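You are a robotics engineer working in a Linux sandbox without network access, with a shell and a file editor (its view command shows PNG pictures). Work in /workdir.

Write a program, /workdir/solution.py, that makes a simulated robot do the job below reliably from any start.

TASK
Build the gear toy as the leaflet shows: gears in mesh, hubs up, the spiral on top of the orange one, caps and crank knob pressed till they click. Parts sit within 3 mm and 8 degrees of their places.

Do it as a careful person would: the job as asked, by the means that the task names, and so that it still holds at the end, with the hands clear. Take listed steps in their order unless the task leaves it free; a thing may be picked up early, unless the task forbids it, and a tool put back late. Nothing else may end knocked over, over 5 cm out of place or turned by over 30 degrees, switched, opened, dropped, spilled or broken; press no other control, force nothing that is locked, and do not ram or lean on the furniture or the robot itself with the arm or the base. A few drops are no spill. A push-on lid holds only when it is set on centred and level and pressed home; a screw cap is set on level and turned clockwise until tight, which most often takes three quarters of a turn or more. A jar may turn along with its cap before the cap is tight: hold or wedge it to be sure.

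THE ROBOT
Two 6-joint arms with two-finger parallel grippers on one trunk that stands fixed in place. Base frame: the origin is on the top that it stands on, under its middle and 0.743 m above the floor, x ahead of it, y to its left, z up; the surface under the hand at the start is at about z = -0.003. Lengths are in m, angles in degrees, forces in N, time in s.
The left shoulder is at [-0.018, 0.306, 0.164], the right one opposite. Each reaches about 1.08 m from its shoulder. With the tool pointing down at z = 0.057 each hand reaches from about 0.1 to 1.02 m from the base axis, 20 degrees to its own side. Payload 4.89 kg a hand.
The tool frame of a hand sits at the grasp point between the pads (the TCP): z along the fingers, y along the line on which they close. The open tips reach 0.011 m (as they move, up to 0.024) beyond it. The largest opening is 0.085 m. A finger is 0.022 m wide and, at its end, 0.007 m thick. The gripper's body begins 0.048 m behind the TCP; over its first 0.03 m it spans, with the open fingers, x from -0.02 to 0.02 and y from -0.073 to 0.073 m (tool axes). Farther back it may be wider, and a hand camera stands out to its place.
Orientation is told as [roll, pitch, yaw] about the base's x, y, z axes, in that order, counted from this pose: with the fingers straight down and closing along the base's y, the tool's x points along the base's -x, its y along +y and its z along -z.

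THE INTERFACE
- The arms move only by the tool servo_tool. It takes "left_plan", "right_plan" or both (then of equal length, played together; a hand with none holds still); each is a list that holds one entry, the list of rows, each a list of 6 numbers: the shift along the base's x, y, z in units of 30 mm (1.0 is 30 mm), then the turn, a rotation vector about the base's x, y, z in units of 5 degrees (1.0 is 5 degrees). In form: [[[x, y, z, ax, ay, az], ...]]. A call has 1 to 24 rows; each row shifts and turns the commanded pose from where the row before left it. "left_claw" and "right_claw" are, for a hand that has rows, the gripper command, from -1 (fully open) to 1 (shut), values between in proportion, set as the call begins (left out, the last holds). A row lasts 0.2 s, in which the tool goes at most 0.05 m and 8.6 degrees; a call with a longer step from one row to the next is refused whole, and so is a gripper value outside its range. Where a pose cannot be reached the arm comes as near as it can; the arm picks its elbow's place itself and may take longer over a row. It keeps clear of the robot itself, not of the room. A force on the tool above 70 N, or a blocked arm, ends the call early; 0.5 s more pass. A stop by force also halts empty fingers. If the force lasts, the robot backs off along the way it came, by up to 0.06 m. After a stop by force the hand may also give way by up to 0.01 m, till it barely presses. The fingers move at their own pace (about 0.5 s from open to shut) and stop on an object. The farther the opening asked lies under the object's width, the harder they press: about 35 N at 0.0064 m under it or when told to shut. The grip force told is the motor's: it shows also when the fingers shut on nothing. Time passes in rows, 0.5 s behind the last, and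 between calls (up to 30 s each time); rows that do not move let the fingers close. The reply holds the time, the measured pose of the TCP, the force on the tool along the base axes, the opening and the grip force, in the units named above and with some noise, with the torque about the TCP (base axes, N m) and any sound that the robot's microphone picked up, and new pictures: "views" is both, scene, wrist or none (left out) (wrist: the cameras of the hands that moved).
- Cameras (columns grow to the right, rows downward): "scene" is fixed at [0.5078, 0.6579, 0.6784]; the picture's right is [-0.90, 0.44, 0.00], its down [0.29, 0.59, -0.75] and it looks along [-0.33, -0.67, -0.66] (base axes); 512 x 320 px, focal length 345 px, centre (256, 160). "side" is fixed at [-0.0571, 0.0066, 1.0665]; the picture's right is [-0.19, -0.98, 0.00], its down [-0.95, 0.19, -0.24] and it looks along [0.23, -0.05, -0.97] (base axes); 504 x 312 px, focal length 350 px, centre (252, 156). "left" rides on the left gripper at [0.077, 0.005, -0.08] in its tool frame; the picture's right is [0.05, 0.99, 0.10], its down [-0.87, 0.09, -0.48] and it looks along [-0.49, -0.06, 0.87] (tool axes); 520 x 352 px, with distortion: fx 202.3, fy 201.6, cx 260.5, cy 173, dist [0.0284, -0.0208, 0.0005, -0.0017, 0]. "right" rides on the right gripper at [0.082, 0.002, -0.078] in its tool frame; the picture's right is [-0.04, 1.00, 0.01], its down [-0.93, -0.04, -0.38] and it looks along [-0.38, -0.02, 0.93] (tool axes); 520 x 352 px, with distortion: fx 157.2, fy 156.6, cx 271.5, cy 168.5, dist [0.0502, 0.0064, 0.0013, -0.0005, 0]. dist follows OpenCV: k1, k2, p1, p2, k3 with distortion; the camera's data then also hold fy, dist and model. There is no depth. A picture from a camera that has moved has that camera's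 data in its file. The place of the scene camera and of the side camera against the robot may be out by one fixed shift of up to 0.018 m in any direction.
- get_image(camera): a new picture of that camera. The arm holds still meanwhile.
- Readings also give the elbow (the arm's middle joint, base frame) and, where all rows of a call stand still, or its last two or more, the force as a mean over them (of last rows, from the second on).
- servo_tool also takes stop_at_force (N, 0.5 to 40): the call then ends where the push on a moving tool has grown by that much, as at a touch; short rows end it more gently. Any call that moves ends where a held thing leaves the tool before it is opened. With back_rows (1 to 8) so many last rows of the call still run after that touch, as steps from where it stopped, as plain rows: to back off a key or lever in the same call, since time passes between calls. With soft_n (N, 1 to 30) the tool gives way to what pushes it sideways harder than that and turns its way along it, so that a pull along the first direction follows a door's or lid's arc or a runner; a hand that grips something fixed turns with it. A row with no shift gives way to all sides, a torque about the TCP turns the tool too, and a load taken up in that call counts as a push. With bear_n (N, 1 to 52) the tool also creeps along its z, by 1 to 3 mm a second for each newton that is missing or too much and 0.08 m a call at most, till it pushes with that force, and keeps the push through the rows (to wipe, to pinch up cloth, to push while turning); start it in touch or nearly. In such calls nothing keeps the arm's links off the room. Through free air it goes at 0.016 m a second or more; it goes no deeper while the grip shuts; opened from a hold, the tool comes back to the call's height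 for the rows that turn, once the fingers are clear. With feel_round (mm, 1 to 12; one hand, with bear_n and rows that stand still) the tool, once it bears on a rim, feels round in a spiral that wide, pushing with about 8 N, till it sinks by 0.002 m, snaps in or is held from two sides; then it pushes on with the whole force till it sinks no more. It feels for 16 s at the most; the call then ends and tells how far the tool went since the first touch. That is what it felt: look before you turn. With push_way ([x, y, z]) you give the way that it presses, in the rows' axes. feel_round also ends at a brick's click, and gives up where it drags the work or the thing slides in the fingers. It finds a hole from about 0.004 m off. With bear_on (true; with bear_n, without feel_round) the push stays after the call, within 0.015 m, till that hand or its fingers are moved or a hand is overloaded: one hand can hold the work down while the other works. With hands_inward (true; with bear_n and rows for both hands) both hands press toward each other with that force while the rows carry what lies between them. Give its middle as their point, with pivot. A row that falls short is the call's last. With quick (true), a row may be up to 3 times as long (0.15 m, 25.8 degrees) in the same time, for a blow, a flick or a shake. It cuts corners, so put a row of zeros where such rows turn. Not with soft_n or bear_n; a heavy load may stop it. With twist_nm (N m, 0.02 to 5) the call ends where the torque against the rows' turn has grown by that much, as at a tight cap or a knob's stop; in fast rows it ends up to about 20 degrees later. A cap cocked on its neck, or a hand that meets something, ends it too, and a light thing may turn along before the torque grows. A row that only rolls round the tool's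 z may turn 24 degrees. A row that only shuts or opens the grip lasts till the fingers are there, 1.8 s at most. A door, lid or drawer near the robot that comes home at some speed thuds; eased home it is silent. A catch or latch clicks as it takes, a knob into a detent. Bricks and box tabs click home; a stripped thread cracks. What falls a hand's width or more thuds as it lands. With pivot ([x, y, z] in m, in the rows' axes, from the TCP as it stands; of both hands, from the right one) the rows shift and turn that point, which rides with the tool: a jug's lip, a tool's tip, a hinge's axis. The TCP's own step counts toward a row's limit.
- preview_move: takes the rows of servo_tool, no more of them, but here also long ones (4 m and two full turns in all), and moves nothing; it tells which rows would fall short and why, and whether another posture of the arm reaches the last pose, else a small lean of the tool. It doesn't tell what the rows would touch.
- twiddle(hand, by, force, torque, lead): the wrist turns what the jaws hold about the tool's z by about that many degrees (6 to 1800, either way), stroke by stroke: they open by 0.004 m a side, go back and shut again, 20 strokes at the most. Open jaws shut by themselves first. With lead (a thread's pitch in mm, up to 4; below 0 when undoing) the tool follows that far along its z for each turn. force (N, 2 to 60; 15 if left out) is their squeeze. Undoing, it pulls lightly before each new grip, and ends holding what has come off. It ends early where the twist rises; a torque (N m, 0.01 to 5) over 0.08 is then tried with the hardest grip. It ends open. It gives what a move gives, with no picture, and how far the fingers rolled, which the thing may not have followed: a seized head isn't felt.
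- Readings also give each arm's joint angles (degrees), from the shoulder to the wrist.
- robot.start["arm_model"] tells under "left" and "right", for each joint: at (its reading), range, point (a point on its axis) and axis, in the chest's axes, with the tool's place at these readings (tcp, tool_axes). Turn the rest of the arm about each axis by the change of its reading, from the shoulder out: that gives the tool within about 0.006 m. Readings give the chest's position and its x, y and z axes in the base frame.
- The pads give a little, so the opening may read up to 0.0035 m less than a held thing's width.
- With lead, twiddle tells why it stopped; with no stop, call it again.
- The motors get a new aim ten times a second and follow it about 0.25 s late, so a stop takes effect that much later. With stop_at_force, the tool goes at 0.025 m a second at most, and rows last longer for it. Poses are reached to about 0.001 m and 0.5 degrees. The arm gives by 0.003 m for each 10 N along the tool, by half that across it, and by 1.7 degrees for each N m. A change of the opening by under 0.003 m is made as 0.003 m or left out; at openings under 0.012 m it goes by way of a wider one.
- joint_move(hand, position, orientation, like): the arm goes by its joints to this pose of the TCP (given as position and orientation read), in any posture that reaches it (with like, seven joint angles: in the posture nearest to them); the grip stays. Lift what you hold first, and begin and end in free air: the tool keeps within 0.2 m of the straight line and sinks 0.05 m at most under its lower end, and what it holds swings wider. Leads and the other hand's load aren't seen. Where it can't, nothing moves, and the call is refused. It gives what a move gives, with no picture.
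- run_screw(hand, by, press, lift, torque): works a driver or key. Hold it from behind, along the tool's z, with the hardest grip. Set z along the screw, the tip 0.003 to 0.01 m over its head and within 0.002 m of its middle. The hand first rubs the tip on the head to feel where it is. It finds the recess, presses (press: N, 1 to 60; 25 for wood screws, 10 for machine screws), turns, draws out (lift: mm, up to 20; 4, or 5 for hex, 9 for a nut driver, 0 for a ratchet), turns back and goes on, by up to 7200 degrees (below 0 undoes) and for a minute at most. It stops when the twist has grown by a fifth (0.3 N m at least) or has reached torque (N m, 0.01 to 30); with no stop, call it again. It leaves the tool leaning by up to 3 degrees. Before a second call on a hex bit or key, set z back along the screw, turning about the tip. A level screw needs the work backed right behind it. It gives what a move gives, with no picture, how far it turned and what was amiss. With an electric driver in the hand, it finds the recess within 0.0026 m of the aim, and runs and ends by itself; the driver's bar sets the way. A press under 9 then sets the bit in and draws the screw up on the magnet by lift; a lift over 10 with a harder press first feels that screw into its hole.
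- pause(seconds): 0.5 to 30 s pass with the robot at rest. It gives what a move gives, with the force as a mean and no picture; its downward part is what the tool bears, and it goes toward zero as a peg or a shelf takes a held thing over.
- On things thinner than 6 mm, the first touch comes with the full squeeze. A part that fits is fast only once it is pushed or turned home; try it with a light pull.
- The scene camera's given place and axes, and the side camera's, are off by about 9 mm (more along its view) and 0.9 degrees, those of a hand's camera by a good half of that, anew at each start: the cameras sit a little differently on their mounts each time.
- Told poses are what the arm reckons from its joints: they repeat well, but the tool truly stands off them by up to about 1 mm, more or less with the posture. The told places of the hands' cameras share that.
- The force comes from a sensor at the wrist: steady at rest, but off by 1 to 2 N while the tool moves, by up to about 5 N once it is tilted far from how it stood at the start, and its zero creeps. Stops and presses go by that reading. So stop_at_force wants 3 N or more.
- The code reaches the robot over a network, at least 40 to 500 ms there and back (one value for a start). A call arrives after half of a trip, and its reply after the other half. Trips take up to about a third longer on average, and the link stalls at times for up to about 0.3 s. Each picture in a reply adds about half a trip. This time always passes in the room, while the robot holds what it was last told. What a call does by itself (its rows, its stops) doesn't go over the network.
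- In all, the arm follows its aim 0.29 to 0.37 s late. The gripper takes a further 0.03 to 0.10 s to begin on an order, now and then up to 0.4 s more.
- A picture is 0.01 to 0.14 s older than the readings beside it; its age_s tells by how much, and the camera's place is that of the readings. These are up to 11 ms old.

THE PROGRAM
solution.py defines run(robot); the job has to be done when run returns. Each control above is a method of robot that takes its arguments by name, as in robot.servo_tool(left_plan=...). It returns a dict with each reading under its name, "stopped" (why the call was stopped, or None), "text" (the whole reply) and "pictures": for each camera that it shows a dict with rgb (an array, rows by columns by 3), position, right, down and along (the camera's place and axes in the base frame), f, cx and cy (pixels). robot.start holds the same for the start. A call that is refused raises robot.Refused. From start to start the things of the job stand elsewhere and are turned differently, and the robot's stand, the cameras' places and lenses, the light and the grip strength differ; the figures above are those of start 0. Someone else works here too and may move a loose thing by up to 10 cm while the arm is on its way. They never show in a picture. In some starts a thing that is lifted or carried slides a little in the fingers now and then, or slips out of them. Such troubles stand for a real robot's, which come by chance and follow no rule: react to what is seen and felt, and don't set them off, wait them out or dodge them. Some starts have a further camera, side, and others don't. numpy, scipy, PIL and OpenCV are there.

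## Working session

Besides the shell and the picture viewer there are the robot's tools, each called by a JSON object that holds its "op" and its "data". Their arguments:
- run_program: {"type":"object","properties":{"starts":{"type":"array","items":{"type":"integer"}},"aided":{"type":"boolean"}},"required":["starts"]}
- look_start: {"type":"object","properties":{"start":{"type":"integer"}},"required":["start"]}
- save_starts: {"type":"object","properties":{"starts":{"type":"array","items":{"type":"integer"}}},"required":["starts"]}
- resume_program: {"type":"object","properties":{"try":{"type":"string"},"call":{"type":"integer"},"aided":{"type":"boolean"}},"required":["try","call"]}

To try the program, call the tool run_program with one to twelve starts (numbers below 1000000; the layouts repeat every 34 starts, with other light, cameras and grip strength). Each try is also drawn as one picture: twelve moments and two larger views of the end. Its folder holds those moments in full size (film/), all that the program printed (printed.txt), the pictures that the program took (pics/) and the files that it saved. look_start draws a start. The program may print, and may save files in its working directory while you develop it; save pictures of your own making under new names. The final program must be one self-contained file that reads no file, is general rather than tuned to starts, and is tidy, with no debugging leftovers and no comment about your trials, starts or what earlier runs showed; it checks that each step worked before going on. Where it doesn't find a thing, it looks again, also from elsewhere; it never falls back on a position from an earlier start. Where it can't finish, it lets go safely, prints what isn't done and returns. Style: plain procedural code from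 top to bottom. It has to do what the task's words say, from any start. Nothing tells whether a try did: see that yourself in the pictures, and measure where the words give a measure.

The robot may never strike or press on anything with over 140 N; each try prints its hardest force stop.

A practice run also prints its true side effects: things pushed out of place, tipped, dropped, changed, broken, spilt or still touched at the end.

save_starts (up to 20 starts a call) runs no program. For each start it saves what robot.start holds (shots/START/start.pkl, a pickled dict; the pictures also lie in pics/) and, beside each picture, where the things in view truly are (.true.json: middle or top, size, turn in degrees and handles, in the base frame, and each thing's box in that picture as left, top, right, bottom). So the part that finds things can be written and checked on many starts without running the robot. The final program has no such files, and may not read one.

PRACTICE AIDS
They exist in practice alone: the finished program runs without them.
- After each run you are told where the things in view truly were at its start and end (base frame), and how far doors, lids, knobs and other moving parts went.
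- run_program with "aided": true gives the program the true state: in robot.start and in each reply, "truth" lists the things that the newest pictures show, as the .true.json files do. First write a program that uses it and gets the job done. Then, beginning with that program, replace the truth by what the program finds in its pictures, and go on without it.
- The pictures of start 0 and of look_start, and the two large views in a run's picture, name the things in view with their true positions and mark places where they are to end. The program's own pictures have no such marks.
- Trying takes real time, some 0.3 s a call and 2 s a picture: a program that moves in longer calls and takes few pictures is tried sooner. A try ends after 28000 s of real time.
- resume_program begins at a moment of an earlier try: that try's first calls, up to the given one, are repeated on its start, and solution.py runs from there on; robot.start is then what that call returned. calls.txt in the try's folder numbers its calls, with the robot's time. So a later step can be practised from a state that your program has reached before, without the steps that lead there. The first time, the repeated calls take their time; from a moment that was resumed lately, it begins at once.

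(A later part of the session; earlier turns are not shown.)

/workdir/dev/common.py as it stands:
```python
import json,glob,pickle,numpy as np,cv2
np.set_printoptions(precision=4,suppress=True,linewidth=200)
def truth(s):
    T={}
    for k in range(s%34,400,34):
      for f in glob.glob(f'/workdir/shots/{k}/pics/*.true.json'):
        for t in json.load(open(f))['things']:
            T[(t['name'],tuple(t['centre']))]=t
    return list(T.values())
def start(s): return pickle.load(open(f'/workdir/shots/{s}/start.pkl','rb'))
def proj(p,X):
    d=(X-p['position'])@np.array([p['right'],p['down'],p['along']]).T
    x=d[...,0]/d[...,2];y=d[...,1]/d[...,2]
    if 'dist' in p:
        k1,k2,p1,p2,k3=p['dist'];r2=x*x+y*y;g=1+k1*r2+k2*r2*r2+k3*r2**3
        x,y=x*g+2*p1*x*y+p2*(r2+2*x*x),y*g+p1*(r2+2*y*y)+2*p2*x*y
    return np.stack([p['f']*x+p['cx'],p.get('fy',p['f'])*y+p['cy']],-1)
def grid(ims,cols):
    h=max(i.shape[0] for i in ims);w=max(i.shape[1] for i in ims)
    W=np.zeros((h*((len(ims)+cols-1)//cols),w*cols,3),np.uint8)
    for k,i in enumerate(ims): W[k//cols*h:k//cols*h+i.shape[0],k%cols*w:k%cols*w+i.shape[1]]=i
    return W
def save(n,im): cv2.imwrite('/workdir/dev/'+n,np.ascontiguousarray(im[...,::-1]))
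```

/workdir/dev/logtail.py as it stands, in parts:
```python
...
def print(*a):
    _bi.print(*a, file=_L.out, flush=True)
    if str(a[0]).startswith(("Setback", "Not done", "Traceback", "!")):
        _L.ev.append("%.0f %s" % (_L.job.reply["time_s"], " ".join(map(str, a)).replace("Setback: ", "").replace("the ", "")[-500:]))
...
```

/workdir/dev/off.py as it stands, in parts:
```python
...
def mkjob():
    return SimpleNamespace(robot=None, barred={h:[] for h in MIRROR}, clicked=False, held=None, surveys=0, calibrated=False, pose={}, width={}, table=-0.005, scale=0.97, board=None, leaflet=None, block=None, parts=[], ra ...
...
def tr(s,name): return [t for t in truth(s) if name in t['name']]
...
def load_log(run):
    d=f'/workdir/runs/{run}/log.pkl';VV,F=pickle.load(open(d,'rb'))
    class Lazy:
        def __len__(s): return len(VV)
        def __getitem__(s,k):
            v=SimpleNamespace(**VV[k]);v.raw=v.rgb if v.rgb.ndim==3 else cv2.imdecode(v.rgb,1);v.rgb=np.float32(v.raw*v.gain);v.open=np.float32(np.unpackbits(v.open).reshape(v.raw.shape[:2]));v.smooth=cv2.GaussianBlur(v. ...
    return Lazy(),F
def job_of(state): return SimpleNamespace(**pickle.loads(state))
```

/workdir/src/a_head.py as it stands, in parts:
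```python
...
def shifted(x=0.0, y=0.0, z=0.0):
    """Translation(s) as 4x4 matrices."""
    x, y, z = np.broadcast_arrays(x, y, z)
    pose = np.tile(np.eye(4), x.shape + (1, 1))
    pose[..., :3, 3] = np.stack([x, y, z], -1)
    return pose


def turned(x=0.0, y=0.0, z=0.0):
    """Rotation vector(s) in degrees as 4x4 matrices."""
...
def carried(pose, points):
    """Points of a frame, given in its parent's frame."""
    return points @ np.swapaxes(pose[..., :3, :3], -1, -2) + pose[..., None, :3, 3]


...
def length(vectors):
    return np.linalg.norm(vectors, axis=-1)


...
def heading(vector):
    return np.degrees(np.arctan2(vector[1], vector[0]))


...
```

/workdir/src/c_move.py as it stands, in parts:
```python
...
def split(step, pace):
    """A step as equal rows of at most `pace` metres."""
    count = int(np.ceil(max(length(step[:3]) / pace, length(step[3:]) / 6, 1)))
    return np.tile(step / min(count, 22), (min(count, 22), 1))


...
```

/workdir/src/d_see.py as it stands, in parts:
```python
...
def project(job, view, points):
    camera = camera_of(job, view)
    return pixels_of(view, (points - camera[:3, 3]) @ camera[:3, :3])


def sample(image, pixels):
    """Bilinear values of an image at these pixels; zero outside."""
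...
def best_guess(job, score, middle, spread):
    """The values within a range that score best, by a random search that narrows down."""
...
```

```bash
cd /workdir; cat src/g_work.py; cat dev/logtail.py
```

```text
# ---------------------------------------------------------------- picking

def find_near(job, view, part):
    """Find a loose part in a close picture, round where it was last seen."""
    middle = (part.pose @ inverse(resting(job, part.kind)))[:2, 3]
    margin = length(footprint(part.kind)[0]).max() + 0.02
    chart = table_map(job, [view], middle - margin, middle + margin, 0.001, 0.009)
    shifts = [sighting.pose[:2, 3] - middle for sighting in sightings(job, chart, part.kind)[:2]]
    poses = [part.pose] + [shifted(*shift) @ part.pose for shift in shifts if length(shift) < 0.01]
    part.pose = settle(job, [view], part.kind, np.array(poses)).pose


def convincing(part, result):
    """Whether a fit shows a part; poor pictures are borne with more, the more often it went wrong."""
    return result.quality > LEAST_QUALITY[part.kind] * max(0.93 ** part.setbacks, 0.75)


def measure_again(job, view, part):
    result = fit(job, [view], contours_of(part.kind), part.pose, ON_TABLE)
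    if not convincing(part, result):
        raise Setback("the %s is not where it was" % part.name)
    part.pose = result.pose


def measure_in_hand(job, view):
    """Measure how the held part sits in the fingers: as it was gripped, or slid down from there."""
    part = job.held.part
    lines, pose = any_edges(part.kind), view.tool @ job.held.pose
    steady = fit(job, [view], lines, pose, [0.001, 0.001, 0, 0, 0, 2], (3, 2, 1.5))
    slid = best_fit(job, [view], lines, shifted(z=-0.003 * np.arange(1, 5)) @ pose, [0.0003, 0.0003, 0.003, 1, 1, 2])
    has_slid = slid.quality > steady.quality + 0.16 and slid.pose[2, 3] < pose[2, 3] - 0.001
    result = slid if has_slid and (part.kind not in CLICKING or steady.quality < 0.35) else steady
    if convincing(part, result):
        job.held.pose = inverse(view.tool) @ result.pose
    elif part.kind not in CLICKING:
        raise Setback("the %s has shifted in the fingers" % part.name)


def pick(job, part, plan):
    hand = plan.hand
    park(job, OTHER[hand], plan.parking)
    travel(job, hand, backed(plan.pick, HOVER, plan.slanted), plan.opening)
    view = look(job, hand)
    find_near(job, view, part)
    measure_again(job, view, part)
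    grip = most_like(grip_poses(job, part), plan.pick)
    if slide(job, hand, backed(grip, 0.025, plan.slanted), 0.005, stop_at_force=6):
        raise Setback("the hand met something over the " + part.name)
    measure_again(job, look(job, hand), part)
    grip = most_like(grip_poses(job, part), plan.pick)
    way_out = difference(grip, backed(grip, 1, plan.slanted))
    trim(job, hand, backed(grip, 0.025, plan.slanted))
    if servo(job, hand, split(-0.025 * way_out, 0.004), stop_at_force=5):
        raise Setback("the fingers met something on the way to the " + part.name)
    rest(job, hand, 3, opening=0)
    if abs(job.width[hand] - grip_width(job, part.kind)) > 0.004:
        raise Setback("the fingers missed the " + part.name)
    in_hand = inverse(job.pose[hand]) @ part.pose
    in_hand[1, 3] = 0
    job.held = SimpleNamespace(hand=hand, part=part, width=job.width[hand], pose=in_hand)
    part.pose = None
    servo(job, hand, split(HOVER * way_out, 0.015))
    measure_in_hand(job, look(job, hand))


# ---------------------------------------------------------------- placing

def carry_over(job, goals):
    """Carry the held part over the handiest of these poses; give the tool pose that sets it there."""
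    held = job.held
    tools = goals @ inverse(held.pose)
    for slack in SLACKS:
        costs = approach_cost(job, held.hand, tools, held.width + RELEASE, obstacles(job), PLACE_HOVER, slack)
        if np.isfinite(costs.min()):
            travel(job, held.hand, shifted(z=PLACE_HOVER) @ tools[costs.argmin()])
            return tools[costs.argmin()]
    raise Setback("there is no room to set the %s down" % held.part.name)


def let_go(job):
    hand, width, job.held = job.held.hand, job.held.width, None
    rest(job, hand, 3, opening=min(width + RELEASE, MAX_OPENING))
    rise(job, hand, PLACE_HOVER, 0.012)


def lay_down(job, goals):
    """Lay the held part on the table."""
    hand, part = job.held.hand, job.held.part
    carry_over(job, goals)
    lower(job, hand, PLACE_HOVER + 0.006, 4, 0.003)
    part.pose = most_like(goals, job.pose[hand] @ job.held.pose)
    let_go(job)


def aim_at_seat(job, tool):
    """Look at the toy and the held part; give the tool pose that brings the two together."""
    view = look(job, job.held.hand)
    measure_in_hand(job, view)
    measure_toy(job, [view])
    return most_like(seats(job, job.held.part) @ inverse(job.held.pose), tool)


def slip_onto_axle(job, tool):
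    """Lower the held part down its axle, feeling for the way where it catches."""
    hand, part = job.held.hand, job.held.part
    for attempt in range(4):
        lower(job, hand, gap_to(job, hand, tool) + 0.003, 8 if attempt else 5)
        if gap_to(job, hand, tool) < SEATED or job.clicked:
            return
        if attempt and part.kind in TEETH and gap_to(job, hand, tool) < PLATE_TOP + SEATED:
            sway = 70 / TEETH[part.kind] * np.sin(np.linspace(0, 2 * np.pi, 17))
            wiggle(job, np.outer(sway, UP), 4)
        elif attempt in (1, 2):
            bear(job, hand, 10, feel_round=2 + attempt)
    raise Setback("the %s does not go onto its axle" % part.name)


def wiggle(job, turns, force):
    """Bear down on the held part while it goes through these turns about its lower end."""
    hand = job.held.hand
    end = job.pose[hand] @ job.held.pose @ shifted(z=tiers(job, job.held.part.kind)[0][1])
    steps = np.diff(turns, axis=0)
    bear(job, hand, force, np.c_[0 * steps, steps], pivot=(end[:3, 3] - job.pose[hand][:3, 3]).tolist())


def touch_height(job, hand, above):
    """The hand's height at which what it holds bears on the thing below this pose."""
    rise(job, hand, max(-gap_to(job, hand, above), 0), 0.005)
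    trim(job, hand, above)
    lower(job, hand, 0.014, 4)
    bear(job, hand, 6)
    return job.pose[hand][2, 3]


def start_peg(job, above):
    """Find the crank hole, where the knob's peg sinks lower than beside it, and rock the peg in."""
    hand = job.held.hand
    beside = touch_height(job, hand, shifted(*0.005 * named(job, "red").pose[:3, 0]) @ above)
    for offset in np.r_[[np.zeros(3)], ring(0.002, 0, count=6), ring(0.004, 0, count=10)]:
        sunk = beside - touch_height(job, hand, shifted(*offset) @ above)
        if not job.clicked and (sunk > 0.0003 or not offset.any()):
            wiggle(job, np.r_[[np.zeros(3)], ring(3, 0, count=8), ring(3, 0, count=8), [np.zeros(3)]], 12)
        if job.clicked or job.pose[hand][2, 3] < beside - 0.0014:
            return
    raise Setback("the knob does not find its hole")


def place(job):
    """Set the held part on the toy and let go; a cap is pushed home with the fingers if it goes."""
    hand, part = job.held.hand, job.held.part
    tool = aim_at_seat(job, carry_over(job, seats(job, part)))
    if part.kind == "knob":
        entry = PEG_LENGTH * job.scale + 0.005
    else:
        entry = job.board[2, 3] + AXLE_HEIGHTS[part.axle] * job.scale - seats(job, part)[0, 2, 3] + 0.005
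    slide(job, hand, shifted(z=entry) @ tool, 0.005, stop_at_force=6)
    tool = aim_at_seat(job, tool)
    poise(job, hand, shifted(z=entry) @ tool)
    if part.kind == "knob":
        start_peg(job, shifted(z=entry) @ tool)
    else:
        slip_onto_axle(job, tool)
        dragged = difference(tool, job.pose[hand])[:2]
        if length(dragged) > 0.002:
            move_toy(job, shifted(*0.7 * dragged) @ job.board)
    for force in (15, 25):
        if part.kind == "cap" and not job.clicked:
            bear(job, hand, force)
    rise(job, hand, GIVE_PER_NEWTON * max(job.reply[hand + "_ft_force"][2] - job.idle_force - 2, 0), 0.002)
    part.pose, part.placed = most_like(seats(job, part), job.pose[hand] @ job.held.pose), True
    part.fast = job.clicked or part.kind not in CLICKING
    let_go(job)
    if part.fast:
        check_seated(job, [look(job, hand)], part)


def check_seated(job, views, part):
    """See that a part lies flat on its seat, and note how it is turned."""
    measure_toy(job, views, (8, 5, 3))
    result = best_fit(job, views, any_edges(part.kind), part.pose @ phases(part.kind), [0.001, 0.001, 0.001, 0, 0, 4],
                      reaches=(3, 2, 1.5))
    error = difference(part.pose, result.pose)
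    if part.kind not in CLICKING and not (convincing(part, result) and length(error[:3]) < 0.003):
        raise Setback("the %s does not sit in its place" % part.name)
    part.pose, part.done = part.pose @ turned(z=error[5]), True


def press(job, part):
    """Press a cap or the knob with shut fingertips till it clicks or stands home under a firm push."""
    tools = part.pose @ shifted(z=tiers(job, part.kind)[-1][2]) @ tool_down(ALL_ROUND, 0) @ shifted(z=-tip_reach(0))
    for hand in sorted(MIRROR, key=lambda side: length(difference(job.pose[side], part.pose)[:3])):
        park(job, OTHER[hand])
        costs = approach_cost(job, hand, tools, 0, obstacles(job, part), PLACE_HOVER, 0.003)
        if np.isfinite(costs.min()):
            break
    else:
        raise Setback("there is no room to press the " + part.name)
    on_top = inverse(part.pose) @ tools[costs.argmin()]
    travel(job, hand, shifted(z=0.03) @ part.pose @ on_top, 0)
    measure_toy(job, [look(job, hand)], (8, 5, 3))
    tool = part.pose @ on_top
    poise(job, hand, shifted(z=0.03) @ tool)
    if lower(job, hand, 0.034, 4):
        for force in (10, 20, 30, 40, 52, 52):
            if not job.clicked:
                bear(job, hand, force, np.zeros((2, 6)) + difference(job.pose[hand], tool) * [0.5, 0.5, 0, 0, 0, 0])
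    gap = gap_to(job, hand, tool)
    rise(job, hand, PLACE_HOVER)
    part.done = job.clicked or abs(gap) < 0.0012
    if not part.done:
        part.placed = 0 < gap < 0.005
        raise Setback("the %s did not click home" % part.name)


# ---------------------------------------------------------------- the job

def install(job, part):
    """Take a part one stage on: to a handier spot if need be, onto the toy, or home."""
    if part.placed and part.kind in CLICKING:
        press(job, part)
        return
    twins = [other for other in job.parts if other.kind == part.kind and not other.placed and other.pose is not None]
    if not twins:
        raise Setback("the %s was not found" % part.name)
    for slack in SLACKS:
        for twin in twins:
            part.pose, twin.pose = twin.pose, part.pose
            ways = ways_to_grip(job, part, slack)
            plan = plan_transfer(job, part, ways, seats(job, part), slack)
            if plan is not None:
                pick(job, part, plan)
                place(job)
                return
        plan = plan_detour(job, part, ways)
        if plan is not None:
            pick(job, part, plan)
            lay_down(job, plan.goals)
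            return
    raise Setback("the %s cannot be gripped where it lies" % part.name)


def free_hands(job):
    """Lift the hands clear, and lay what one of them holds on a free spot of the table."""
    for hand in MIRROR:
        short = job.table + 0.13 - job.pose[hand][2, 3]
        if short > 0 and job.held is None:
            rest(job, hand, opening=min(job.width[hand] + RELEASE, MAX_OPENING))
        if short > 0:
            rise(job, hand, short, 0.01)
    if job.held is not None:
        part = job.held.part
        spots = free_spots(job, part)
        lay_down(job, spots[job.random.integers(min(part.setbacks, len(spots)))]
                 @ turned(z=ALL_ROUND) @ resting(job, part.kind))


def build(job):
    """Install the parts in their order; after a setback, look at everything anew."""
    current = False
    for part in job.parts:
        while not part.done:
            try:
                if not current:
                    free_hands(job)
                    survey(job)
                current = True
                install(job, part)
            except (Setback, job.robot.Refused) as setback:
                print("Setback:", setback)
                current = False
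                part.setbacks += 1
                if part.setbacks > MAX_SETBACKS:
                    return


def run(robot):
    job = SimpleNamespace(
        robot=robot, random=np.random.default_rng(0), reply=None, pose={}, width={}, held=None,
        clicked=False, idle_force=0.0, barred={hand: [] for hand in MIRROR},
        mount={hand: np.eye(4) for hand in MIRROR}, greys={hand: [] for hand in MIRROR}, surveys=0,
        calibrated=False, table=-0.003, scale=0.97, wall=shifted(y=UNSEEN_WALL_Y), leaflet=None, board=None,
        block=None, parts=parts_list())
    note(job, robot.start)
    for hand in MIRROR:
        slide(job, hand, shifted(-0.03, 0, max(0.03, 0.37 - job.pose[hand][2, 3])) @ job.pose[hand], 0.04)
    build(job)
    try:
        free_hands(job)
        for hand in MIRROR:
            park(job, hand)
    except (Setback, robot.Refused) as setback:
        print("Setback:", setback)
    missing = [part.name for part in job.parts if not part.done]
    print("Not done: " + ", ".join(missing) if missing else "The gear toy is built.")


# ======== development logging (not part of the final program)
import pickle as _pk, time as _tm, traceback as _tb, builtins as _bi
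_L = SimpleNamespace(views=[], fits=[], calls=0, job=None, last_truth=[], ev=[], out=open("trace.txt", "w"), t0=0)
def print(*a):
    _bi.print(*a, file=_L.out, flush=True)
    if str(a[0]).startswith(("Setback", "Not done", "Traceback", "!")):
        _L.ev.append("%.0f %s" % (_L.job.reply["time_s"], " ".join(map(str, a)).replace("Setback: ", "").replace("the ", "")[-500:]))
np.set_printoptions(precision=2, suppress=True, linewidth=220)
_MM = np.array([1e3, 1e3, 1e3, 1, 1, 1])
def _state(job):
    return _pk.dumps({k: v for k, v in vars(job).items() if k not in ("robot", "reply", "views")})
_note = note
def note(job, reply):
    _L.job = job
    if reply.get("truth"): _L.last_truth = reply["truth"]
    return _note(job, reply)
_servo = servo
def servo(job, hand, steps, opening=None, **options):
    held = job.held
    if held is None: _L.t0 = job.reply["time_s"]
    try:
        return _servo(job, hand, steps, opening, **options)
    finally:
        known = ("time_s", "left_", "right_", "chest", "left j", "right j")
        extra = [l for l in job.reply["text"].split("\n") if l and not l.startswith(known)]
        if extra or (set(options) - {"views"}) or opening == 0:
            print("    . %.0fs" % job.reply["time_s"], hand[0], options or "", job.pose[hand][:3, 3] * 1e3, "F", job.reply[hand + "_ft_force"], "w", job.width[hand], " / ".join(extra).replace("the force on the tool changed by as much as was asked; the commanded pose now lies on the row's line, as far along as the tool got", "touch")[:330])
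        if held is not None and job.held is None:
            print("! slip %.0fs after grip in" % (job.reply["time_s"] - _L.t0), [f.name for f in _tb.extract_stack()[-4:-1]], (job.pose[hand][:3, 3] * 1e3).round())
_view_from = view_from
def view_from(job, hand):
    v = _view_from(job, hand)
    v.id = len(_L.views)
    raw = job.reply["pictures"][hand]["rgb"]
    d = dict(vars(v)); d["rgb"] = cv2.imencode(".png", raw)[1]; d["open"] = np.packbits(v.open > 0.5); d["gain"] = v.rgb.mean((0, 1)) / raw.mean((0, 1)); d["truth"] = job.reply.get("truth"); d["state"] = _state(job); d["t"] = job.reply["time_s"]
    d["who"] = [f.name for f in _tb.extract_stack()[-6:-1]]
    _L.views.append(d)
    if job.held is not None and d["truth"]:
        T = [t for t in d["truth"] if job.held.part.kind in t["name"]]
        if T:
            t = min(T, key=lambda t: length(t["centre"] - v.tool[:3, 3])); c = carried(inverse(v.tool), np.array([t["centre"]]))[0] * 1e3
            if length(c - getattr(job.held, "c", c)) > 2: print("! slid", job.held.part.kind, (c - job.held.c).round(), t["tilt"])
            job.held.c = c
    return v
_fit = fit
def fit(job, views, lines, pose, spreads, *a, **k):
    r = _fit(job, views, lines, pose, spreads, *a, **k)
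    who = [f.name for f in _tb.extract_stack()]
    if "find_parts" not in who:
        name = [w for w in who if not w.startswith("<") and w != "best_fit"][-2]
        if name == "measure_toy" and not spreads[0]: return r
        _L.fits.append(dict(who=name, views=[v.id for v in views], lines=lines, pose=pose, spreads=spreads, a=a, k=k, result=r, state=_state(job)))
        if name not in ("settle", "turn_to_hole", "find_toy") and (r.quality > .3 or "best_fit" not in who):
            print("    fit#%d" % (len(_L.fits) - 1), name, "v%d" % views[-1].id, difference(pose, r.pose) * _MM, "q%.2f in%.2f" % (r.quality, r.inner_quality), "HIDDEN" * bool(r.hidden))
    return r
def _wrap(name, after=None):
    f = globals()[name]
    def g(job, *a, **k):
        t = _tm.process_time()
        r = f(job, *a, **k)
        if after and "plan_detour" not in [f.name for f in _tb.extract_stack()]: print("  %s %.0fs (cpu %.1f)" % (name, _L.job.reply["time_s"], _tm.process_time() - t), after(job, r, *a))
        return r
    globals()[name] = g
_yl = lambda T: (int(round(heading(T[:, 1]) - 90)), int(round(np.degrees(np.arcsin(T[2, 0])))))
_pp = lambda P: None if P is None else np.r_[P[:3, 3] * 1e3, heading(P[:, 0] if tilt_of(P) < 45 else P[:, 2]), tilt_of(P)].round(1).tolist()
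def _vs_truth(job, kind, P):
    T = [t for t in _L.last_truth if kind in t["name"]]
    if not T: return ""
    tr = tiers(job, kind); c = carried(P, UP[None] * (tr[0][1] + tr[-1][2]) / 2)[0]
    t = min(T, key=lambda t: length(t["centre"] - c)); e = (c - t["centre"]) * 1e3
    if length(e) > 2.2 or abs(tilt_of(P) - t["tilt"]) > 2.5: print("! off", kind, e.round(), round(tilt_of(P)), t["tilt"])
    return "err %s tilt %.0f true %.0f" % (e.round(1), tilt_of(P), t["tilt"])
_pl = lambda job, r, part, *a: (part.name, r and (r.hand, _yl(r.pick), round(float(r.cost), 1), r.parking[0].item(), _pp(r.goals[0])))
_wrap("plan_transfer", _pl)
_wrap("plan_detour", lambda *a: (a[1] and _L.ev.append("detour"), _pl(*a)))
_wrap("carry_over", lambda job, r, *a: _yl(r))
_wrap("press", lambda job, r, part: _L.ev.append("press " + part.name))
_wrap("measure_in_hand", lambda job, r, view: _vs_truth(job, job.held.part.kind, view.tool @ job.held.pose))
_wrap("touch_height", lambda job, r, *a: round(r * 1e3, 1))
_wrap("slip_onto_axle", lambda job, r, tool: difference(tool, job.pose[job.held.hand]) * _MM)
_wrap("find_parts", lambda job, r, *a: [(p.name[-6:], p.pose is not None and (round(float(p.score), 2), _pp(p.pose)[:2])) for p in job.parts if not p.placed] + [_pp(job.block)])
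_wrap("calibrate", lambda job, r: (_pp(job.board), round(job.scale, 4), [difference(np.eye(4), m) * _MM for m in job.mount.values()], _pp(job.wall), _pp(job.leaflet.pose)))
_run = run
def run(robot):
    try:
        _run(robot)
    except Exception:
        print("Traceback", _tb.format_exc()[-900:])
    _pk.dump((_L.views, _L.fits), open("log.pkl", "wb"))
    _bi.print("; ".join(_L.ev)[:1200], "END %.0fs cpu %.0f views %d" % (_L.job.reply["time_s"], _tm.process_time(), len(_L.views)))
```

```bash
cd /workdir; ls; ls tries | tail -15; cat dev/off.py dev/tr.sh dev/ed.py; cat build.sh
```

```text
__pycache__
build.sh
dev
pics
runs
shots
solution.py
src
start0
import sys,glob,time,os
from common import *
for f in sorted(glob.glob('/workdir/src/*.py')): exec(compile(open(f).read(),f,'exec'))
def mkjob():
    return SimpleNamespace(robot=None, barred={h:[] for h in MIRROR}, clicked=False, held=None, surveys=0, calibrated=False, pose={}, width={}, table=-0.005, scale=0.97, board=None, leaflet=None, block=None, parts=[], random=np.random.default_rng(0),mount={h:np.eye(4) for h in MIRROR},greys={h:[] for h in MIRROR},wall=shifted(y=UNSEEN_WALL_Y))
def survey_views(job,s):
    S=pickle.load(open(sorted(glob.glob(f'/workdir/runs/*_start{s}/survey.pkl'))[-1],'rb'));V=[]
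    for r in S[1:]:
        note(job,r)
        for h in r['pictures']: V.append(view_from(job,h))
    return V
def tr(s,name): return [t for t in truth(s) if name in t['name']]
def u8(rgb): return (rgb*150).clip(0,255).astype(np.uint8)
def overlay(job,v,lines,pose,size=400,w=None):
    F=inverse(camera_of(job,v))@pose@np.diag([job.scale]*3+[1])
    U=np.concatenate([pixels_of(v,carried(F,trace(v,F,l)[0])) for l in lines]);Uc=np.clip(U,0,[520,352])
    c=np.round((Uc.max(0)+Uc.min(0))/2);w=w or int(np.ptp(Uc,axis=0).max()*.7+8)*2;z=size/w
    im=cv2.resize(cv2.getRectSubPix(u8(v.rgb+.15*(1-v.open[...,None])*np.float32([0,0,1])),(w,w),tuple(c+.5)),(size,size),interpolation=cv2.INTER_CUBIC)
    for q in U: cv2.circle(im,tuple(((q-c-.5)*z+size/2-.5).round().astype(int)),0,(0,255,255))
    return im
WALLS={0:(-.602,-5.6),3:(-.547,-.5),5:(-.606,5.1),8:(-.59,.2),10:(-.574,6),13:(-.538,2),16:(-.523,2.5),17:(-.637,-.7),27:(-.689,4.1),31:(-.56,2.6)}
def truth_job(s):
    job=mkjob();L=tr(s,'leaflet')[0];B=tr(s,'board')[0];z=job.table=L['foot_top_z'][0];job.scale=B['size'][0]/BOARD[0]
    job.leaflet=SimpleNamespace(pose=shifted(*L['centre'][:2],z)@turned(z=L['yaw'])@shifted(y=-L['size'][1]/2),width=L['size'][0])
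    job.board=shifted(*B['centre'][:2],z+BOARD[2]*job.scale)@turned(z=B['yaw']);y,a=WALLS.get(s%34,(min(-.53,L['centre'][1]-.63),0));job.wall=shifted(.32,y)@turned(z=a)
    job.parts=parts_list();caps=tr(s,'cap')
    for p in job.parts:
        t=(caps[p.axle:p.axle+1] if p.kind=='cap' else tr(s,p.kind))
        if not t: continue
        t=t[0];p.pose=shifted(*t['centre'][:2],z)@turned(z=t['yaw'])
        if p.kind=='knob': p.pose=p.pose@shifted(-.013*job.scale,0,KNOB_RADIUS*job.scale)@turned(y=90)
    for h in MIRROR: job.pose[h]=arm_shape(h,PARK_JOINTS)[0];job.width[h]=.03
    return job
def load_log(run):
    d=f'/workdir/runs/{run}/log.pkl';VV,F=pickle.load(open(d,'rb'))
    class Lazy:
        def __len__(s): return len(VV)
        def __getitem__(s,k):
            v=SimpleNamespace(**VV[k]);v.raw=v.rgb if v.rgb.ndim==3 else cv2.imdecode(v.rgb,1);v.rgb=np.float32(v.raw*v.gain);v.open=np.float32(np.unpackbits(v.open).reshape(v.raw.shape[:2]));v.smooth=cv2.GaussianBlur(v.rgb,(0,0),.8);return v
    return Lazy(),F
def job_of(state): return SimpleNamespace(**pickle.loads(state))
#!/bin/bash
# tr.sh RUN t0 t1
awk -v a=$2 -v b=$3 '{ if (match($0, /^ +(\.|[a-z_]+) [0-9]+s/)) { s=substr($0,RSTART,RLENGTH); n=split(s,p," "); t=p[n]+0 } if (t>=a && t<=b) print }' /workdir/runs/$1/trace.txt | sed "s/'stop_at_force'/saf/; s/, 'push_way': \[0, 0, -1\]//; s/; the commanded pose is now the measured one//; s/ (left hand)\| (right hand)//; s/the [a-z]* tool went since the first touch/went/; s/stopped in //; s/np.float64//g; s/  */ /g" | cut -c1-${W:-230}
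def sub(p,a,b):
    p=p if p.startswith('/') else '/workdir/src/'+p;s=open(p).read();assert a in s,(p,a);open(p,'w').write(s.replace(a,b))
def put(p,name,new):
    "replace a top-level function"
    import re
    p=p if p.startswith('/') else '/workdir/src/'+p;s=open(p).read();a=s.index('def '+name+'(');m=re.search(r'\n\n\n(?=\S)',s[a:]);b=a+m.start() if m else len(s)
    new=new.strip('\n')
    open(p,'w').write((s[:a]+new+s[b:] if new else s[:a]+s[b+3:]).rstrip('\n')+'\n')
#!/bin/bash
cd /workdir
if [ "$1" = final ]; then cat src/*.py > solution.py; else cat src/*.py dev/logtail.py $2 > solution.py; fi
python -m py_compile solution.py && wc -l solution.pyls: cannot access 'tries': No such file or directory
```

```bash
cd /workdir; ls runs | tail -14; cat runs/023_start6/trace.txt | cut -c1-260 | head -60; grep -n -i "70\|above\|force" runs/023_start1/trace.txt | grep -v "stop_at_force" | grep -i "above\|exceed\|limit" | cut -c1-400; grep -n -i "above\|exceed\|limit" runs/023_start3/trace.txt | cut -c1-400
```

```text
022_start33
022_start7
023_start1
023_start10
023_start11
023_start12
023_start13
023_start3
023_start4
023_start5
023_start6
023_start7
023_start8
023_start9
    fit#0 find_board v9 [ -0.31 -10.26  -5.56   0.     0.     1.17] q0.85 in0.85 
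    fit#1 find_board v9 [-0.05 -0.03  0.62  0.    0.    0.01] q0.66 in0.09 
    fit#2 find_board v9 [-0.08  0.12  1.02  0.    0.    0.05] q0.82 in0.73 
Setback: there is no room to look from
Setback: the leaflet's stand was not found
Setback: the leaflet's stand was not found
Traceback Traceback (most recent call last):
  File "solution.py", line 1745, in run
    _run(robot)
    ~~~~^^^^^^^
  File "solution.py", line 1649, in run
    build(job)
    ~~~~~^^^^^
  File "solution.py", line 1628, in build
    survey(job)
    ~~~~~~^^^^^
  File "solution.py", line 1358, in survey
    find_wall(job, [view for view in views if view.hand == "right"])
    ~~~~~~~~~^^^^^^^^^^^^^^^^^^^^^^^^^^^^^^^^^^^^^^^^^^^^^^^^^^^^^^^
  File "solution.py", line 779, in find_wall
    (y, yaw), strength = best_guess(job, score, [-0.66, 0], [0.16, 10])
                         ~~~~~~~~~~^^^^^^^^^^^^^^^^^^^^^^^^^^^^^^^^^^^^
  File "solution.py", line 735, in best_guess
    guesses = np.r_[best, np.repeat(best, 20, 0) + noise * spread]
                          ~~~~~~~~~~~~~~~~~~~~~~~^~~~~~~~~~~~~~~~
ValueError: operands could not be broadcast together with shapes (20,2) (120,2) 

649:    . 824s l {'bear_n': 39.8, 'push_way': [0, 0, -1]} [219.1  63.2  85.4] F [-1.0, -0.4, 1.1] w 0.0 head pan, tilt: [10.3, 61.0] / heard: snap / stops so far: 1, the hardest at 70 N / stopped in row 2 (left hand): the force on the tool passed its limit at 70 N (the readings are from after the stop); the commanded pose is now the measured one
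417:    . 809s r {'bear_n': 51.7, 'push_way': [0, 0, -1]} [266.5 121.   77.5] F [0.1, -1.0, 2.3] w 0.0 heard: snap / stops so far: 1, the hardest at 70 N / stopped in row 1 (right hand): the force on the tool passed its limit at 70 N (the readings are from after the stop); the commanded pose is now the measured one
```

```bash
cd /workdir; sed -n 636,655p runs/023_start1/trace.txt | cut -c1-260; echo; sed -n 405,420p runs/023_start3/trace.txt | cut -c1-260; echo; for s in 4 5 7 8 9 10 11 12 13; do echo == $s; grep "w 0.0 " runs/023_start$s/trace.txt | grep "bear_n" | sed "s/, 'push_way': \[0, 0, -1\]//" | cut -c1-150; done
```

```text
    . 801s l {'bear_n': 14.3, 'push_way': [0, 0, -1], 'pivot': [0.011748028993852688, 0.01588909026652042, -0.037346869030302536]} [207.9  47.7  63.3] F [1.0, 1.7, 15.2] w 0.0165 head pan, tilt: [10.3, 61.0]
    . 802s l  [208.1  48.2  63.6] F [2.4, -0.9, 3.2] w 0.0165 head pan, tilt: [10.3, 61.0]
    . 804s l  [208.1  48.1  63.5] F [1.4, -0.2, 1.9] w 0.022 head pan, tilt: [10.3, 61.0]
    . 806s l  [207.4  48.7 118. ] F [1.5, -0.2, 2.0] w 0.0224 head pan, tilt: [10.3, 61.0]
    . 810s l  [219.6  64.  116.5] F [-0.5, 0.4, -0.1] w 0.0 head pan, tilt: [10.3, 61.0]
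    . 812s l {'views': 'wrist'} [219.8  64.1 116.6] F [-0.7, 0.2, -0.3] w 0.0 head pan, tilt: [10.3, 61.0]
    fit#385 measure_toy v112 [ 0.1  -0.97 -0.08  0.    0.    0.24] q0.44 in0.35 
    fit#386 measure_toy v112 [-0.01 -0.1  -0.08  0.    0.   -0.21] q0.59 in0.51 
    . 813s l  [218.7  63.7 115.6] F [-0.8, 0.3, -0.2] w 0.0 head pan, tilt: [10.3, 61.0]
    . 817s l {'stop_at_force': 4} [218.8  63.1  89.8] F [-0.3, -0.3, 0.7] w 0.0 head pan, tilt: [10.3, 61.0] / stopped in row 15 (left hand): touch
    . 819s l {'bear_n': 9.8, 'push_way': [0, 0, -1]} [219.2  62.9  89.6] F [-1.6, 1.1, 11.2] w 0.0 head pan, tilt: [10.3, 61.0]
    . 821s l {'bear_n': 19.8, 'push_way': [0, 0, -1]} [219.   62.8  89.4] F [-1.5, 0.9, 18.9] w 0.0 head pan, tilt: [10.3, 61.0]
    . 823s l {'bear_n': 29.8, 'push_way': [0, 0, -1]} [219.3  62.9  88.3] F [-2.0, 0.7, 28.8] w 0.0 head pan, tilt: [10.3, 61.0]
    . 824s l {'bear_n': 39.8, 'push_way': [0, 0, -1]} [219.1  63.2  85.4] F [-1.0, -0.4, 1.1] w 0.0 head pan, tilt: [10.3, 61.0] / heard: snap / stops so far: 1, the hardest at 70 N / stopped in row 2 (left hand): the force on the tool passed its limit at 70 N
    . 826s l  [218.7  63.  140.6] F [-1.0, 0.1, -0.4] w 0.0 head pan, tilt: [10.3, 61.0] / stops so far: 1, the hardest at 70 N
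  press 826s (cpu 0.5) None
    . 830s l  [304.7 306.7 542.8] F [-0.2, 0.3, -0.3] w 0.0 head pan, tilt: [10.3, 61.0] / stops so far: 1, the hardest at 70 N
The gear toy is built.

    . 776s r {'stop_at_force': 4} [256.  105.4  60.1] F [0.0, 0.1, 1.5] w 0.0168 stopped in row 6 (right hand): touch
    . 778s r {'bear_n': 6.3, 'push_way': [0, 0, -1]} [256.  105.4  59.6] F [-0.8, -0.8, 7.3] w 0.0168 
  touch_height 778s (cpu 0.0) 59.6
    . 784s r {'bear_n': 12.3, 'push_way': [0, 0, -1], 'pivot': [0.011073181390532982, 0.016579435484752075, -0.04029529087034811]} [256.3 105.6  58.2] F [-0.7, -1.2, 12.2] w 0.0168 
    . 792s r  [267.  121.9 107.8] F [0.2, -0.7, -0.7] w 0.0 
    fit#401 measure_toy v113 [-0.76 -0.34  0.08  0.    0.   -0.12] q0.62 in0.53 
    fit#402 measure_toy v113 [ 0.06 -0.03 -0.    0.    0.    0.01] q0.65 in0.57 
    . 801s r {'stop_at_force': 4} [267.1 121.3  84.8] F [0.4, -1.3, 1.3] w 0.0 stopped in row 14 (right hand): touch
    . 803s r {'bear_n': 9.7, 'push_way': [0, 0, -1]} [266.6 121.2  83.7] F [0.4, -2.2, 9.0] w 0.0 
    . 805s r {'bear_n': 19.7, 'push_way': [0, 0, -1]} [267.2 121.9  82.7] F [-1.2, -2.9, 20.6] w 0.0 
    . 806s r {'bear_n': 29.7, 'push_way': [0, 0, -1]} [267.  121.9  81.1] F [-0.4, -2.1, 29.5] w 0.0 
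    . 808s r {'bear_n': 39.7, 'push_way': [0, 0, -1]} [266.9 122.3  80.2] F [-0.4, -2.6, 39.4] w 0.0 
    . 809s r {'bear_n': 51.7, 'push_way': [0, 0, -1]} [266.5 121.   77.5] F [0.1, -1.0, 2.3] w 0.0 heard: snap / stops so far: 1, the hardest at 70 N / stopped in row 1 (right hand): the force on the tool passed its limit at 70 N (the readings are from after t
    . 811s r  [266.6 121.  132.3] F [0.5, -0.4, -0.1] w 0.0 stops so far: 1, the hardest at 70 N
  press 811s (cpu 0.6) None
    . 815s r  [ 304.3 -306.6  543.2] F [0.9, -0.3, -0.4] w 0.0 stops so far: 1, the hardest at 70 N

== 4
== 5
== 7
    . 658s l {'bear_n': 9.4} [311.6  60.2  79.3] F [0.8, -0.3, 10.0] w 0.0 
    . 660s l {'bear_n': 19.4} [312.4  59.3  79.1] F [-0.5, 0.3, 20.0] w 0.0 
    . 662s l {'bear_n': 29.4} [311.8  60.3  75.7] F [-0.6, 0.6, 25.7] w 0.0 heard: snap
== 8
== 9
    . 853s r {'bear_n': 9.4} [253.6  14.1  80.9] F [-0.8, -0.3, 9.5] w 0.0 
    . 855s r {'bear_n': 19.4} [253.5  14.7  78.9] F [-0.9, -1.7, 18.2] w 0.0 heard: snap
== 10
    . 864s l {'bear_n': 10.1} [276.8  61.4  86.9] F [1.9, 0.6, 8.6] w 0.0 
    . 866s l {'bear_n': 20.1} [277.2  61.   86.2] F [0.1, 1.2, 20.8] w 0.0 
    . 868s l {'bear_n': 30.1} [277.2  59.5  84.4] F [0.6, 0.5, 29.4] w 0.0 
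    . 870s l {'bear_n': 40.1} [277.2  61.6  80.7] F [-0.9, 1.5, 40.5] w 0.0 heard: snap
== 11
== 12
== 13
```

```bash
cd /workdir/dev; cat > t18.py <<'E'
from off import *
V,F=load_log('023_start6')
print(len(V))
for k in range(len(V)):
    v=V[k]; j=job_of(v.state)
    print(k,v.hand,v.t,v.who[-3:],v.tool[:3,3].round(2), None if j.leaflet is None else (j.leaflet.pose[:3,3].round(3),round(heading(j.leaflet.pose[:,0])),round(j.leaflet.width,3)), j.wall[:2,3].round(3), round(heading(j.wall[:,0]),1))
print(tr(6,'leaflet'),tr(6,'board'))
ims=[cv2.resize(V[k].raw,(390,264)) for k in range(10)]
ims+= [np.zeros_like(ims[0])]*2
cv2.imwrite('a.png',np.vstack([np.hstack(ims[i:i+4]) for i in (0,4,8)])[...,::-1])
E
python t18.py
```

```text
25
0 left 10.4 ['survey', 'look_round', 'look'] [0.4  0.36 0.3 ] None [ 0.   -0.53] 0.0
1 left 13.9 ['survey', 'look_round', 'look'] [0.35 0.35 0.22] None [ 0.   -0.53] 0.0
2 left 18.2 ['survey', 'look_round', 'look'] [0.3 0.1 0.3] None [ 0.   -0.53] 0.0
3 left 21.5 ['survey', 'look_round', 'look'] [0.35 0.05 0.3 ] None [ 0.   -0.53] 0.0
4 left 26.9 ['survey', 'look_round', 'look'] [0.33 0.12 0.28] None [ 0.   -0.53] 0.0
5 right 35.5 ['survey', 'look_round', 'look'] [ 0.4  -0.36  0.3 ] None [ 0.   -0.53] 0.0
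6 right 39.0 ['survey', 'look_round', 'look'] [ 0.35 -0.35  0.22] None [ 0.   -0.53] 0.0
7 right 43.2 ['survey', 'look_round', 'look'] [ 0.3 -0.1  0.3] None [ 0.   -0.53] 0.0
8 right 46.5 ['survey', 'look_round', 'look'] [ 0.35 -0.05  0.3 ] None [ 0.   -0.53] 0.0
9 right 52.0 ['survey', 'look_round', 'look'] [ 0.33 -0.12  0.28] None [ 0.   -0.53] 0.0
10 left 64.0 ['survey', 'look_round', 'look'] [0.39 0.35 0.3 ] (array([ 0.489, -0.129, -0.003]), -94, np.float64(0.446)) [ 0.32  -0.387] 11.3
11 left 67.4 ['survey', 'look_round', 'look'] [0.33 0.35 0.22] (array([ 0.489, -0.129, -0.003]), -94, np.float64(0.446)) [ 0.32  -0.387] 11.3
12 left 71.5 ['survey', 'look_round', 'look'] [0.31 0.11 0.3 ] (array([ 0.489, -0.129, -0.003]), -94, np.float64(0.446)) [ 0.32  -0.387] 11.3
13 left 75.0 ['survey', 'look_round', 'look'] [0.36 0.05 0.3 ] (array([ 0.489, -0.129, -0.003]), -94, np.float64(0.446)) [ 0.32  -0.387] 11.3
14 left 80.6 ['survey', 'look_round', 'look'] [0.33 0.12 0.28] (array([ 0.489, -0.129, -0.003]), -94, np.float64(0.446)) [ 0.32  -0.387] 11.3
15 left 90.7 ['survey', 'look_round', 'look'] [0.41 0.37 0.3 ] None [ 0.32  -0.387] 11.3
16 left 94.2 ['survey', 'look_round', 'look'] [0.36 0.41 0.22] None [ 0.32  -0.387] 11.3
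17 left 98.7 ['survey', 'look_round', 'look'] [0.28 0.11 0.3 ] None [ 0.32  -0.387] 11.3
18 left 102.3 ['survey', 'look_round', 'look'] [0.4  0.06 0.3 ] None [ 0.32  -0.387] 11.3
19 left 107.7 ['survey', 'look_round', 'look'] [0.34 0.14 0.28] None [ 0.32  -0.387] 11.3
20 left 118.3 ['survey', 'look_round', 'look'] [0.41 0.38 0.3 ] None [ 0.32  -0.387] 11.3
21 left 122.5 ['survey', 'look_round', 'look'] [0.37 0.35 0.22] None [ 0.32  -0.387] 11.3
22 left 126.8 ['survey', 'look_round', 'look'] [0.33 0.1  0.3 ] None [ 0.32  -0.387] 11.3
23 left 132.1 ['survey', 'look_round', 'look'] [0.38 0.04 0.3 ] None [ 0.32  -0.387] 11.3
24 left 139.2 ['survey', 'look_round', 'look'] [0.3  0.13 0.28] None [ 0.32  -0.387] 11.3
[{'name': 'gear toy leaflet', 'centre': [0.59, -0.133, 0.135], 'size': [0.448, 0.205, 0.283], 'yaw': -93.0, 'tilt': 0, 'foot_top_z': [-0.006, 0.276], 'box': [-26, 33, 228, 236]}] [{'name': 'gear board', 'centre': [0.306, -0.126, 0.023], 'size': [0.295, 0.146, 0.058], 'yaw': -97.0, 'tilt': 0, 'foot_top_z': [-0.006, 0.052]}]
```

View /workdir/dev/a.png

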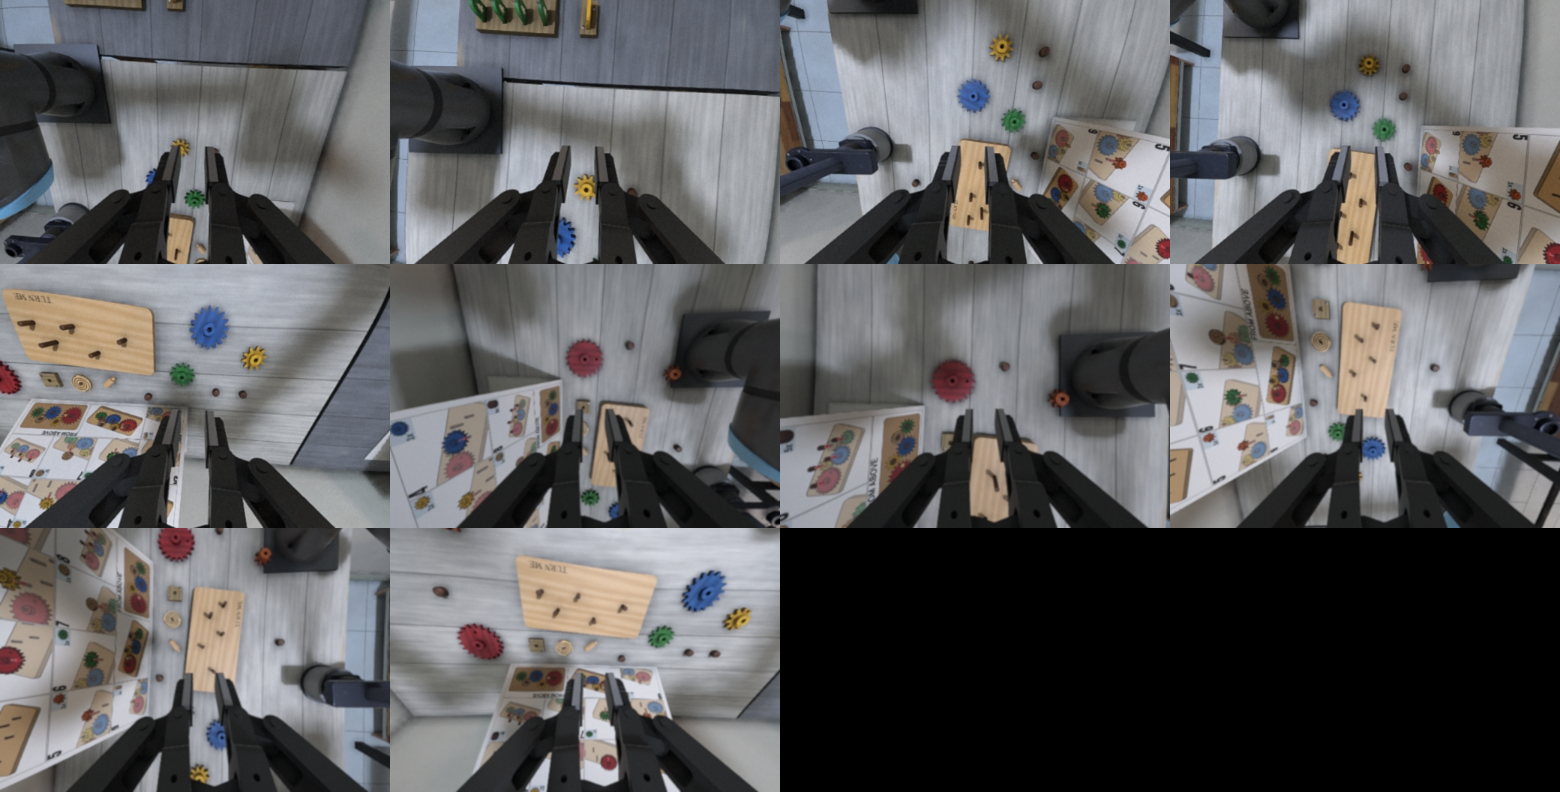

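```bash
cd /workdir/dev; cat > t18.py <<'E'
from off import *
print(tr(6,'orange'))
runs={}
for d in sorted(glob.glob('/workdir/runs/*/log.pkl')):
    r=d.split('/')[-2]
    if int(r[:3])>=19: runs[int(r.split('start')[1])]=r
def edge(job,views,mid,spread):
    along, across = np.arange(-0.12, 0.22, 0.005), np.array([-0.003, 0.003])
    def score(guesses):
        line = np.stack(np.broadcast_arrays(along[:, None], across, 0), -1).reshape(-1, 3)
        points = carried(shifted(0.32, guesses[:, 0], job.table) @ turned(z=guesses[:, 1]), line)
        total = 0
        for view in views:
            pixels = project(job, view, points).reshape(len(guesses), -1, 2, 2)
            step = np.diff(np.log(sample(view.rgb, pixels) + 0.05), axis=2)[:, :, 0]
            seen = sample(view.open, pixels).min(2) > 0.99
            total = total + (seen * np.minimum(length(step), 0.25)).mean(1)
        return total*(np.abs(guesses-mid)<spread).all(1)
    return best_guess(job, score, mid, spread)
for s,r in sorted(runs.items()):
    V,F=load_log(r); vs=[V[k] for k in range(10)]; job=mkjob()
    a,sa=edge(job,[v for v in vs if v.hand=='right'],[-.66,0],[.16,10]); b,sb=edge(job,[v for v in vs if v.hand=='left'],[.55,0],[.2,10])
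    L=tr(s,'leaflet')[0]
    print(s,a.round(3),round(sa,2),b.round(3),round(sb,2),'width',round((b[0]-a[0])*np.cos(np.radians(b[1])),3),'leaflet',L['centre'][:2],L['yaw'])
E
python t18.py
```

```text
[{'name': 'orange gear', 'centre': [0.164, -0.366, 0.004], 'size': [0.047, 0.047, 0.021], 'yaw': -165.0, 'tilt': 0, 'foot_top_z': [-0.006, 0.014]}]
0 [-0.602 -5.416] 0.96 [0.35  1.586] 0.52 width 0.952 leaflet [0.509, 0.031] -95.0
1 [-0.589  6.844] 0.72 [0.628 5.328] 0.5 width 1.212 leaflet [0.594, 0.001] -83.0
3 [-0.548 -0.64 ] 0.99 [ 0.378 -6.995] 0.63 width 0.92 leaflet [0.598, 0.103] -92.0
4 [-0.56   0.435] 0.79 [0.372 1.937] 0.54 width 0.931 leaflet [0.609, 0.048] -89.0
5 [-0.606  5.389] 0.71 [0.611 5.634] 0.9 width 1.212 leaflet [0.616, 0.037] -88.0
6 [-0.625  9.974] 0.1 [ 0.486 -2.198] 0.74 width 1.11 leaflet [0.59, -0.133] -93.0
7 [-0.552  3.685] 0.75 [0.639 3.959] 0.59 width 1.188 leaflet [0.6, 0.047] -86.0
8 [-0.589 -0.209] 0.61 [ 0.626 -0.654] 0.71 width 1.215 leaflet [0.514, 0.02] -91.0
9 [-0.63   1.014] 0.62 [0.562 4.317] 0.99 width 1.189 leaflet [0.549, -0.015] -85.0
10 [-0.582  6.621] 0.61 [0.363 2.548] 0.47 width 0.945 leaflet [0.597, -0.006] -80.0
11 [-0.655 -3.066] 0.36 [ 0.544 -1.923] 0.69 width 1.198 leaflet [0.576, -0.034] -91.0
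12 [-0.598 -7.288] 0.68 [ 0.61  -5.644] 0.67 width 1.202 leaflet [0.614, -0.073] -98.0
13 [-0.539  1.849] 0.7 [ 0.35  -9.984] 0.41 width 0.875 leaflet [0.549, 0.071] -87.0
21 [-0.591  6.496] 0.75 [0.619 7.284] 0.76 width 1.199 leaflet [0.577, 0.047] -83.0
25 [-0.639  4.319] 0.57 [0.551 3.547] 0.75 width 1.187 leaflet [0.585, -0.043] -87.0
33 [-0.637  7.378] 0.64 [0.559 6.668] 1.0 width 1.187 leaflet [0.602, 0.0] -83.0
```

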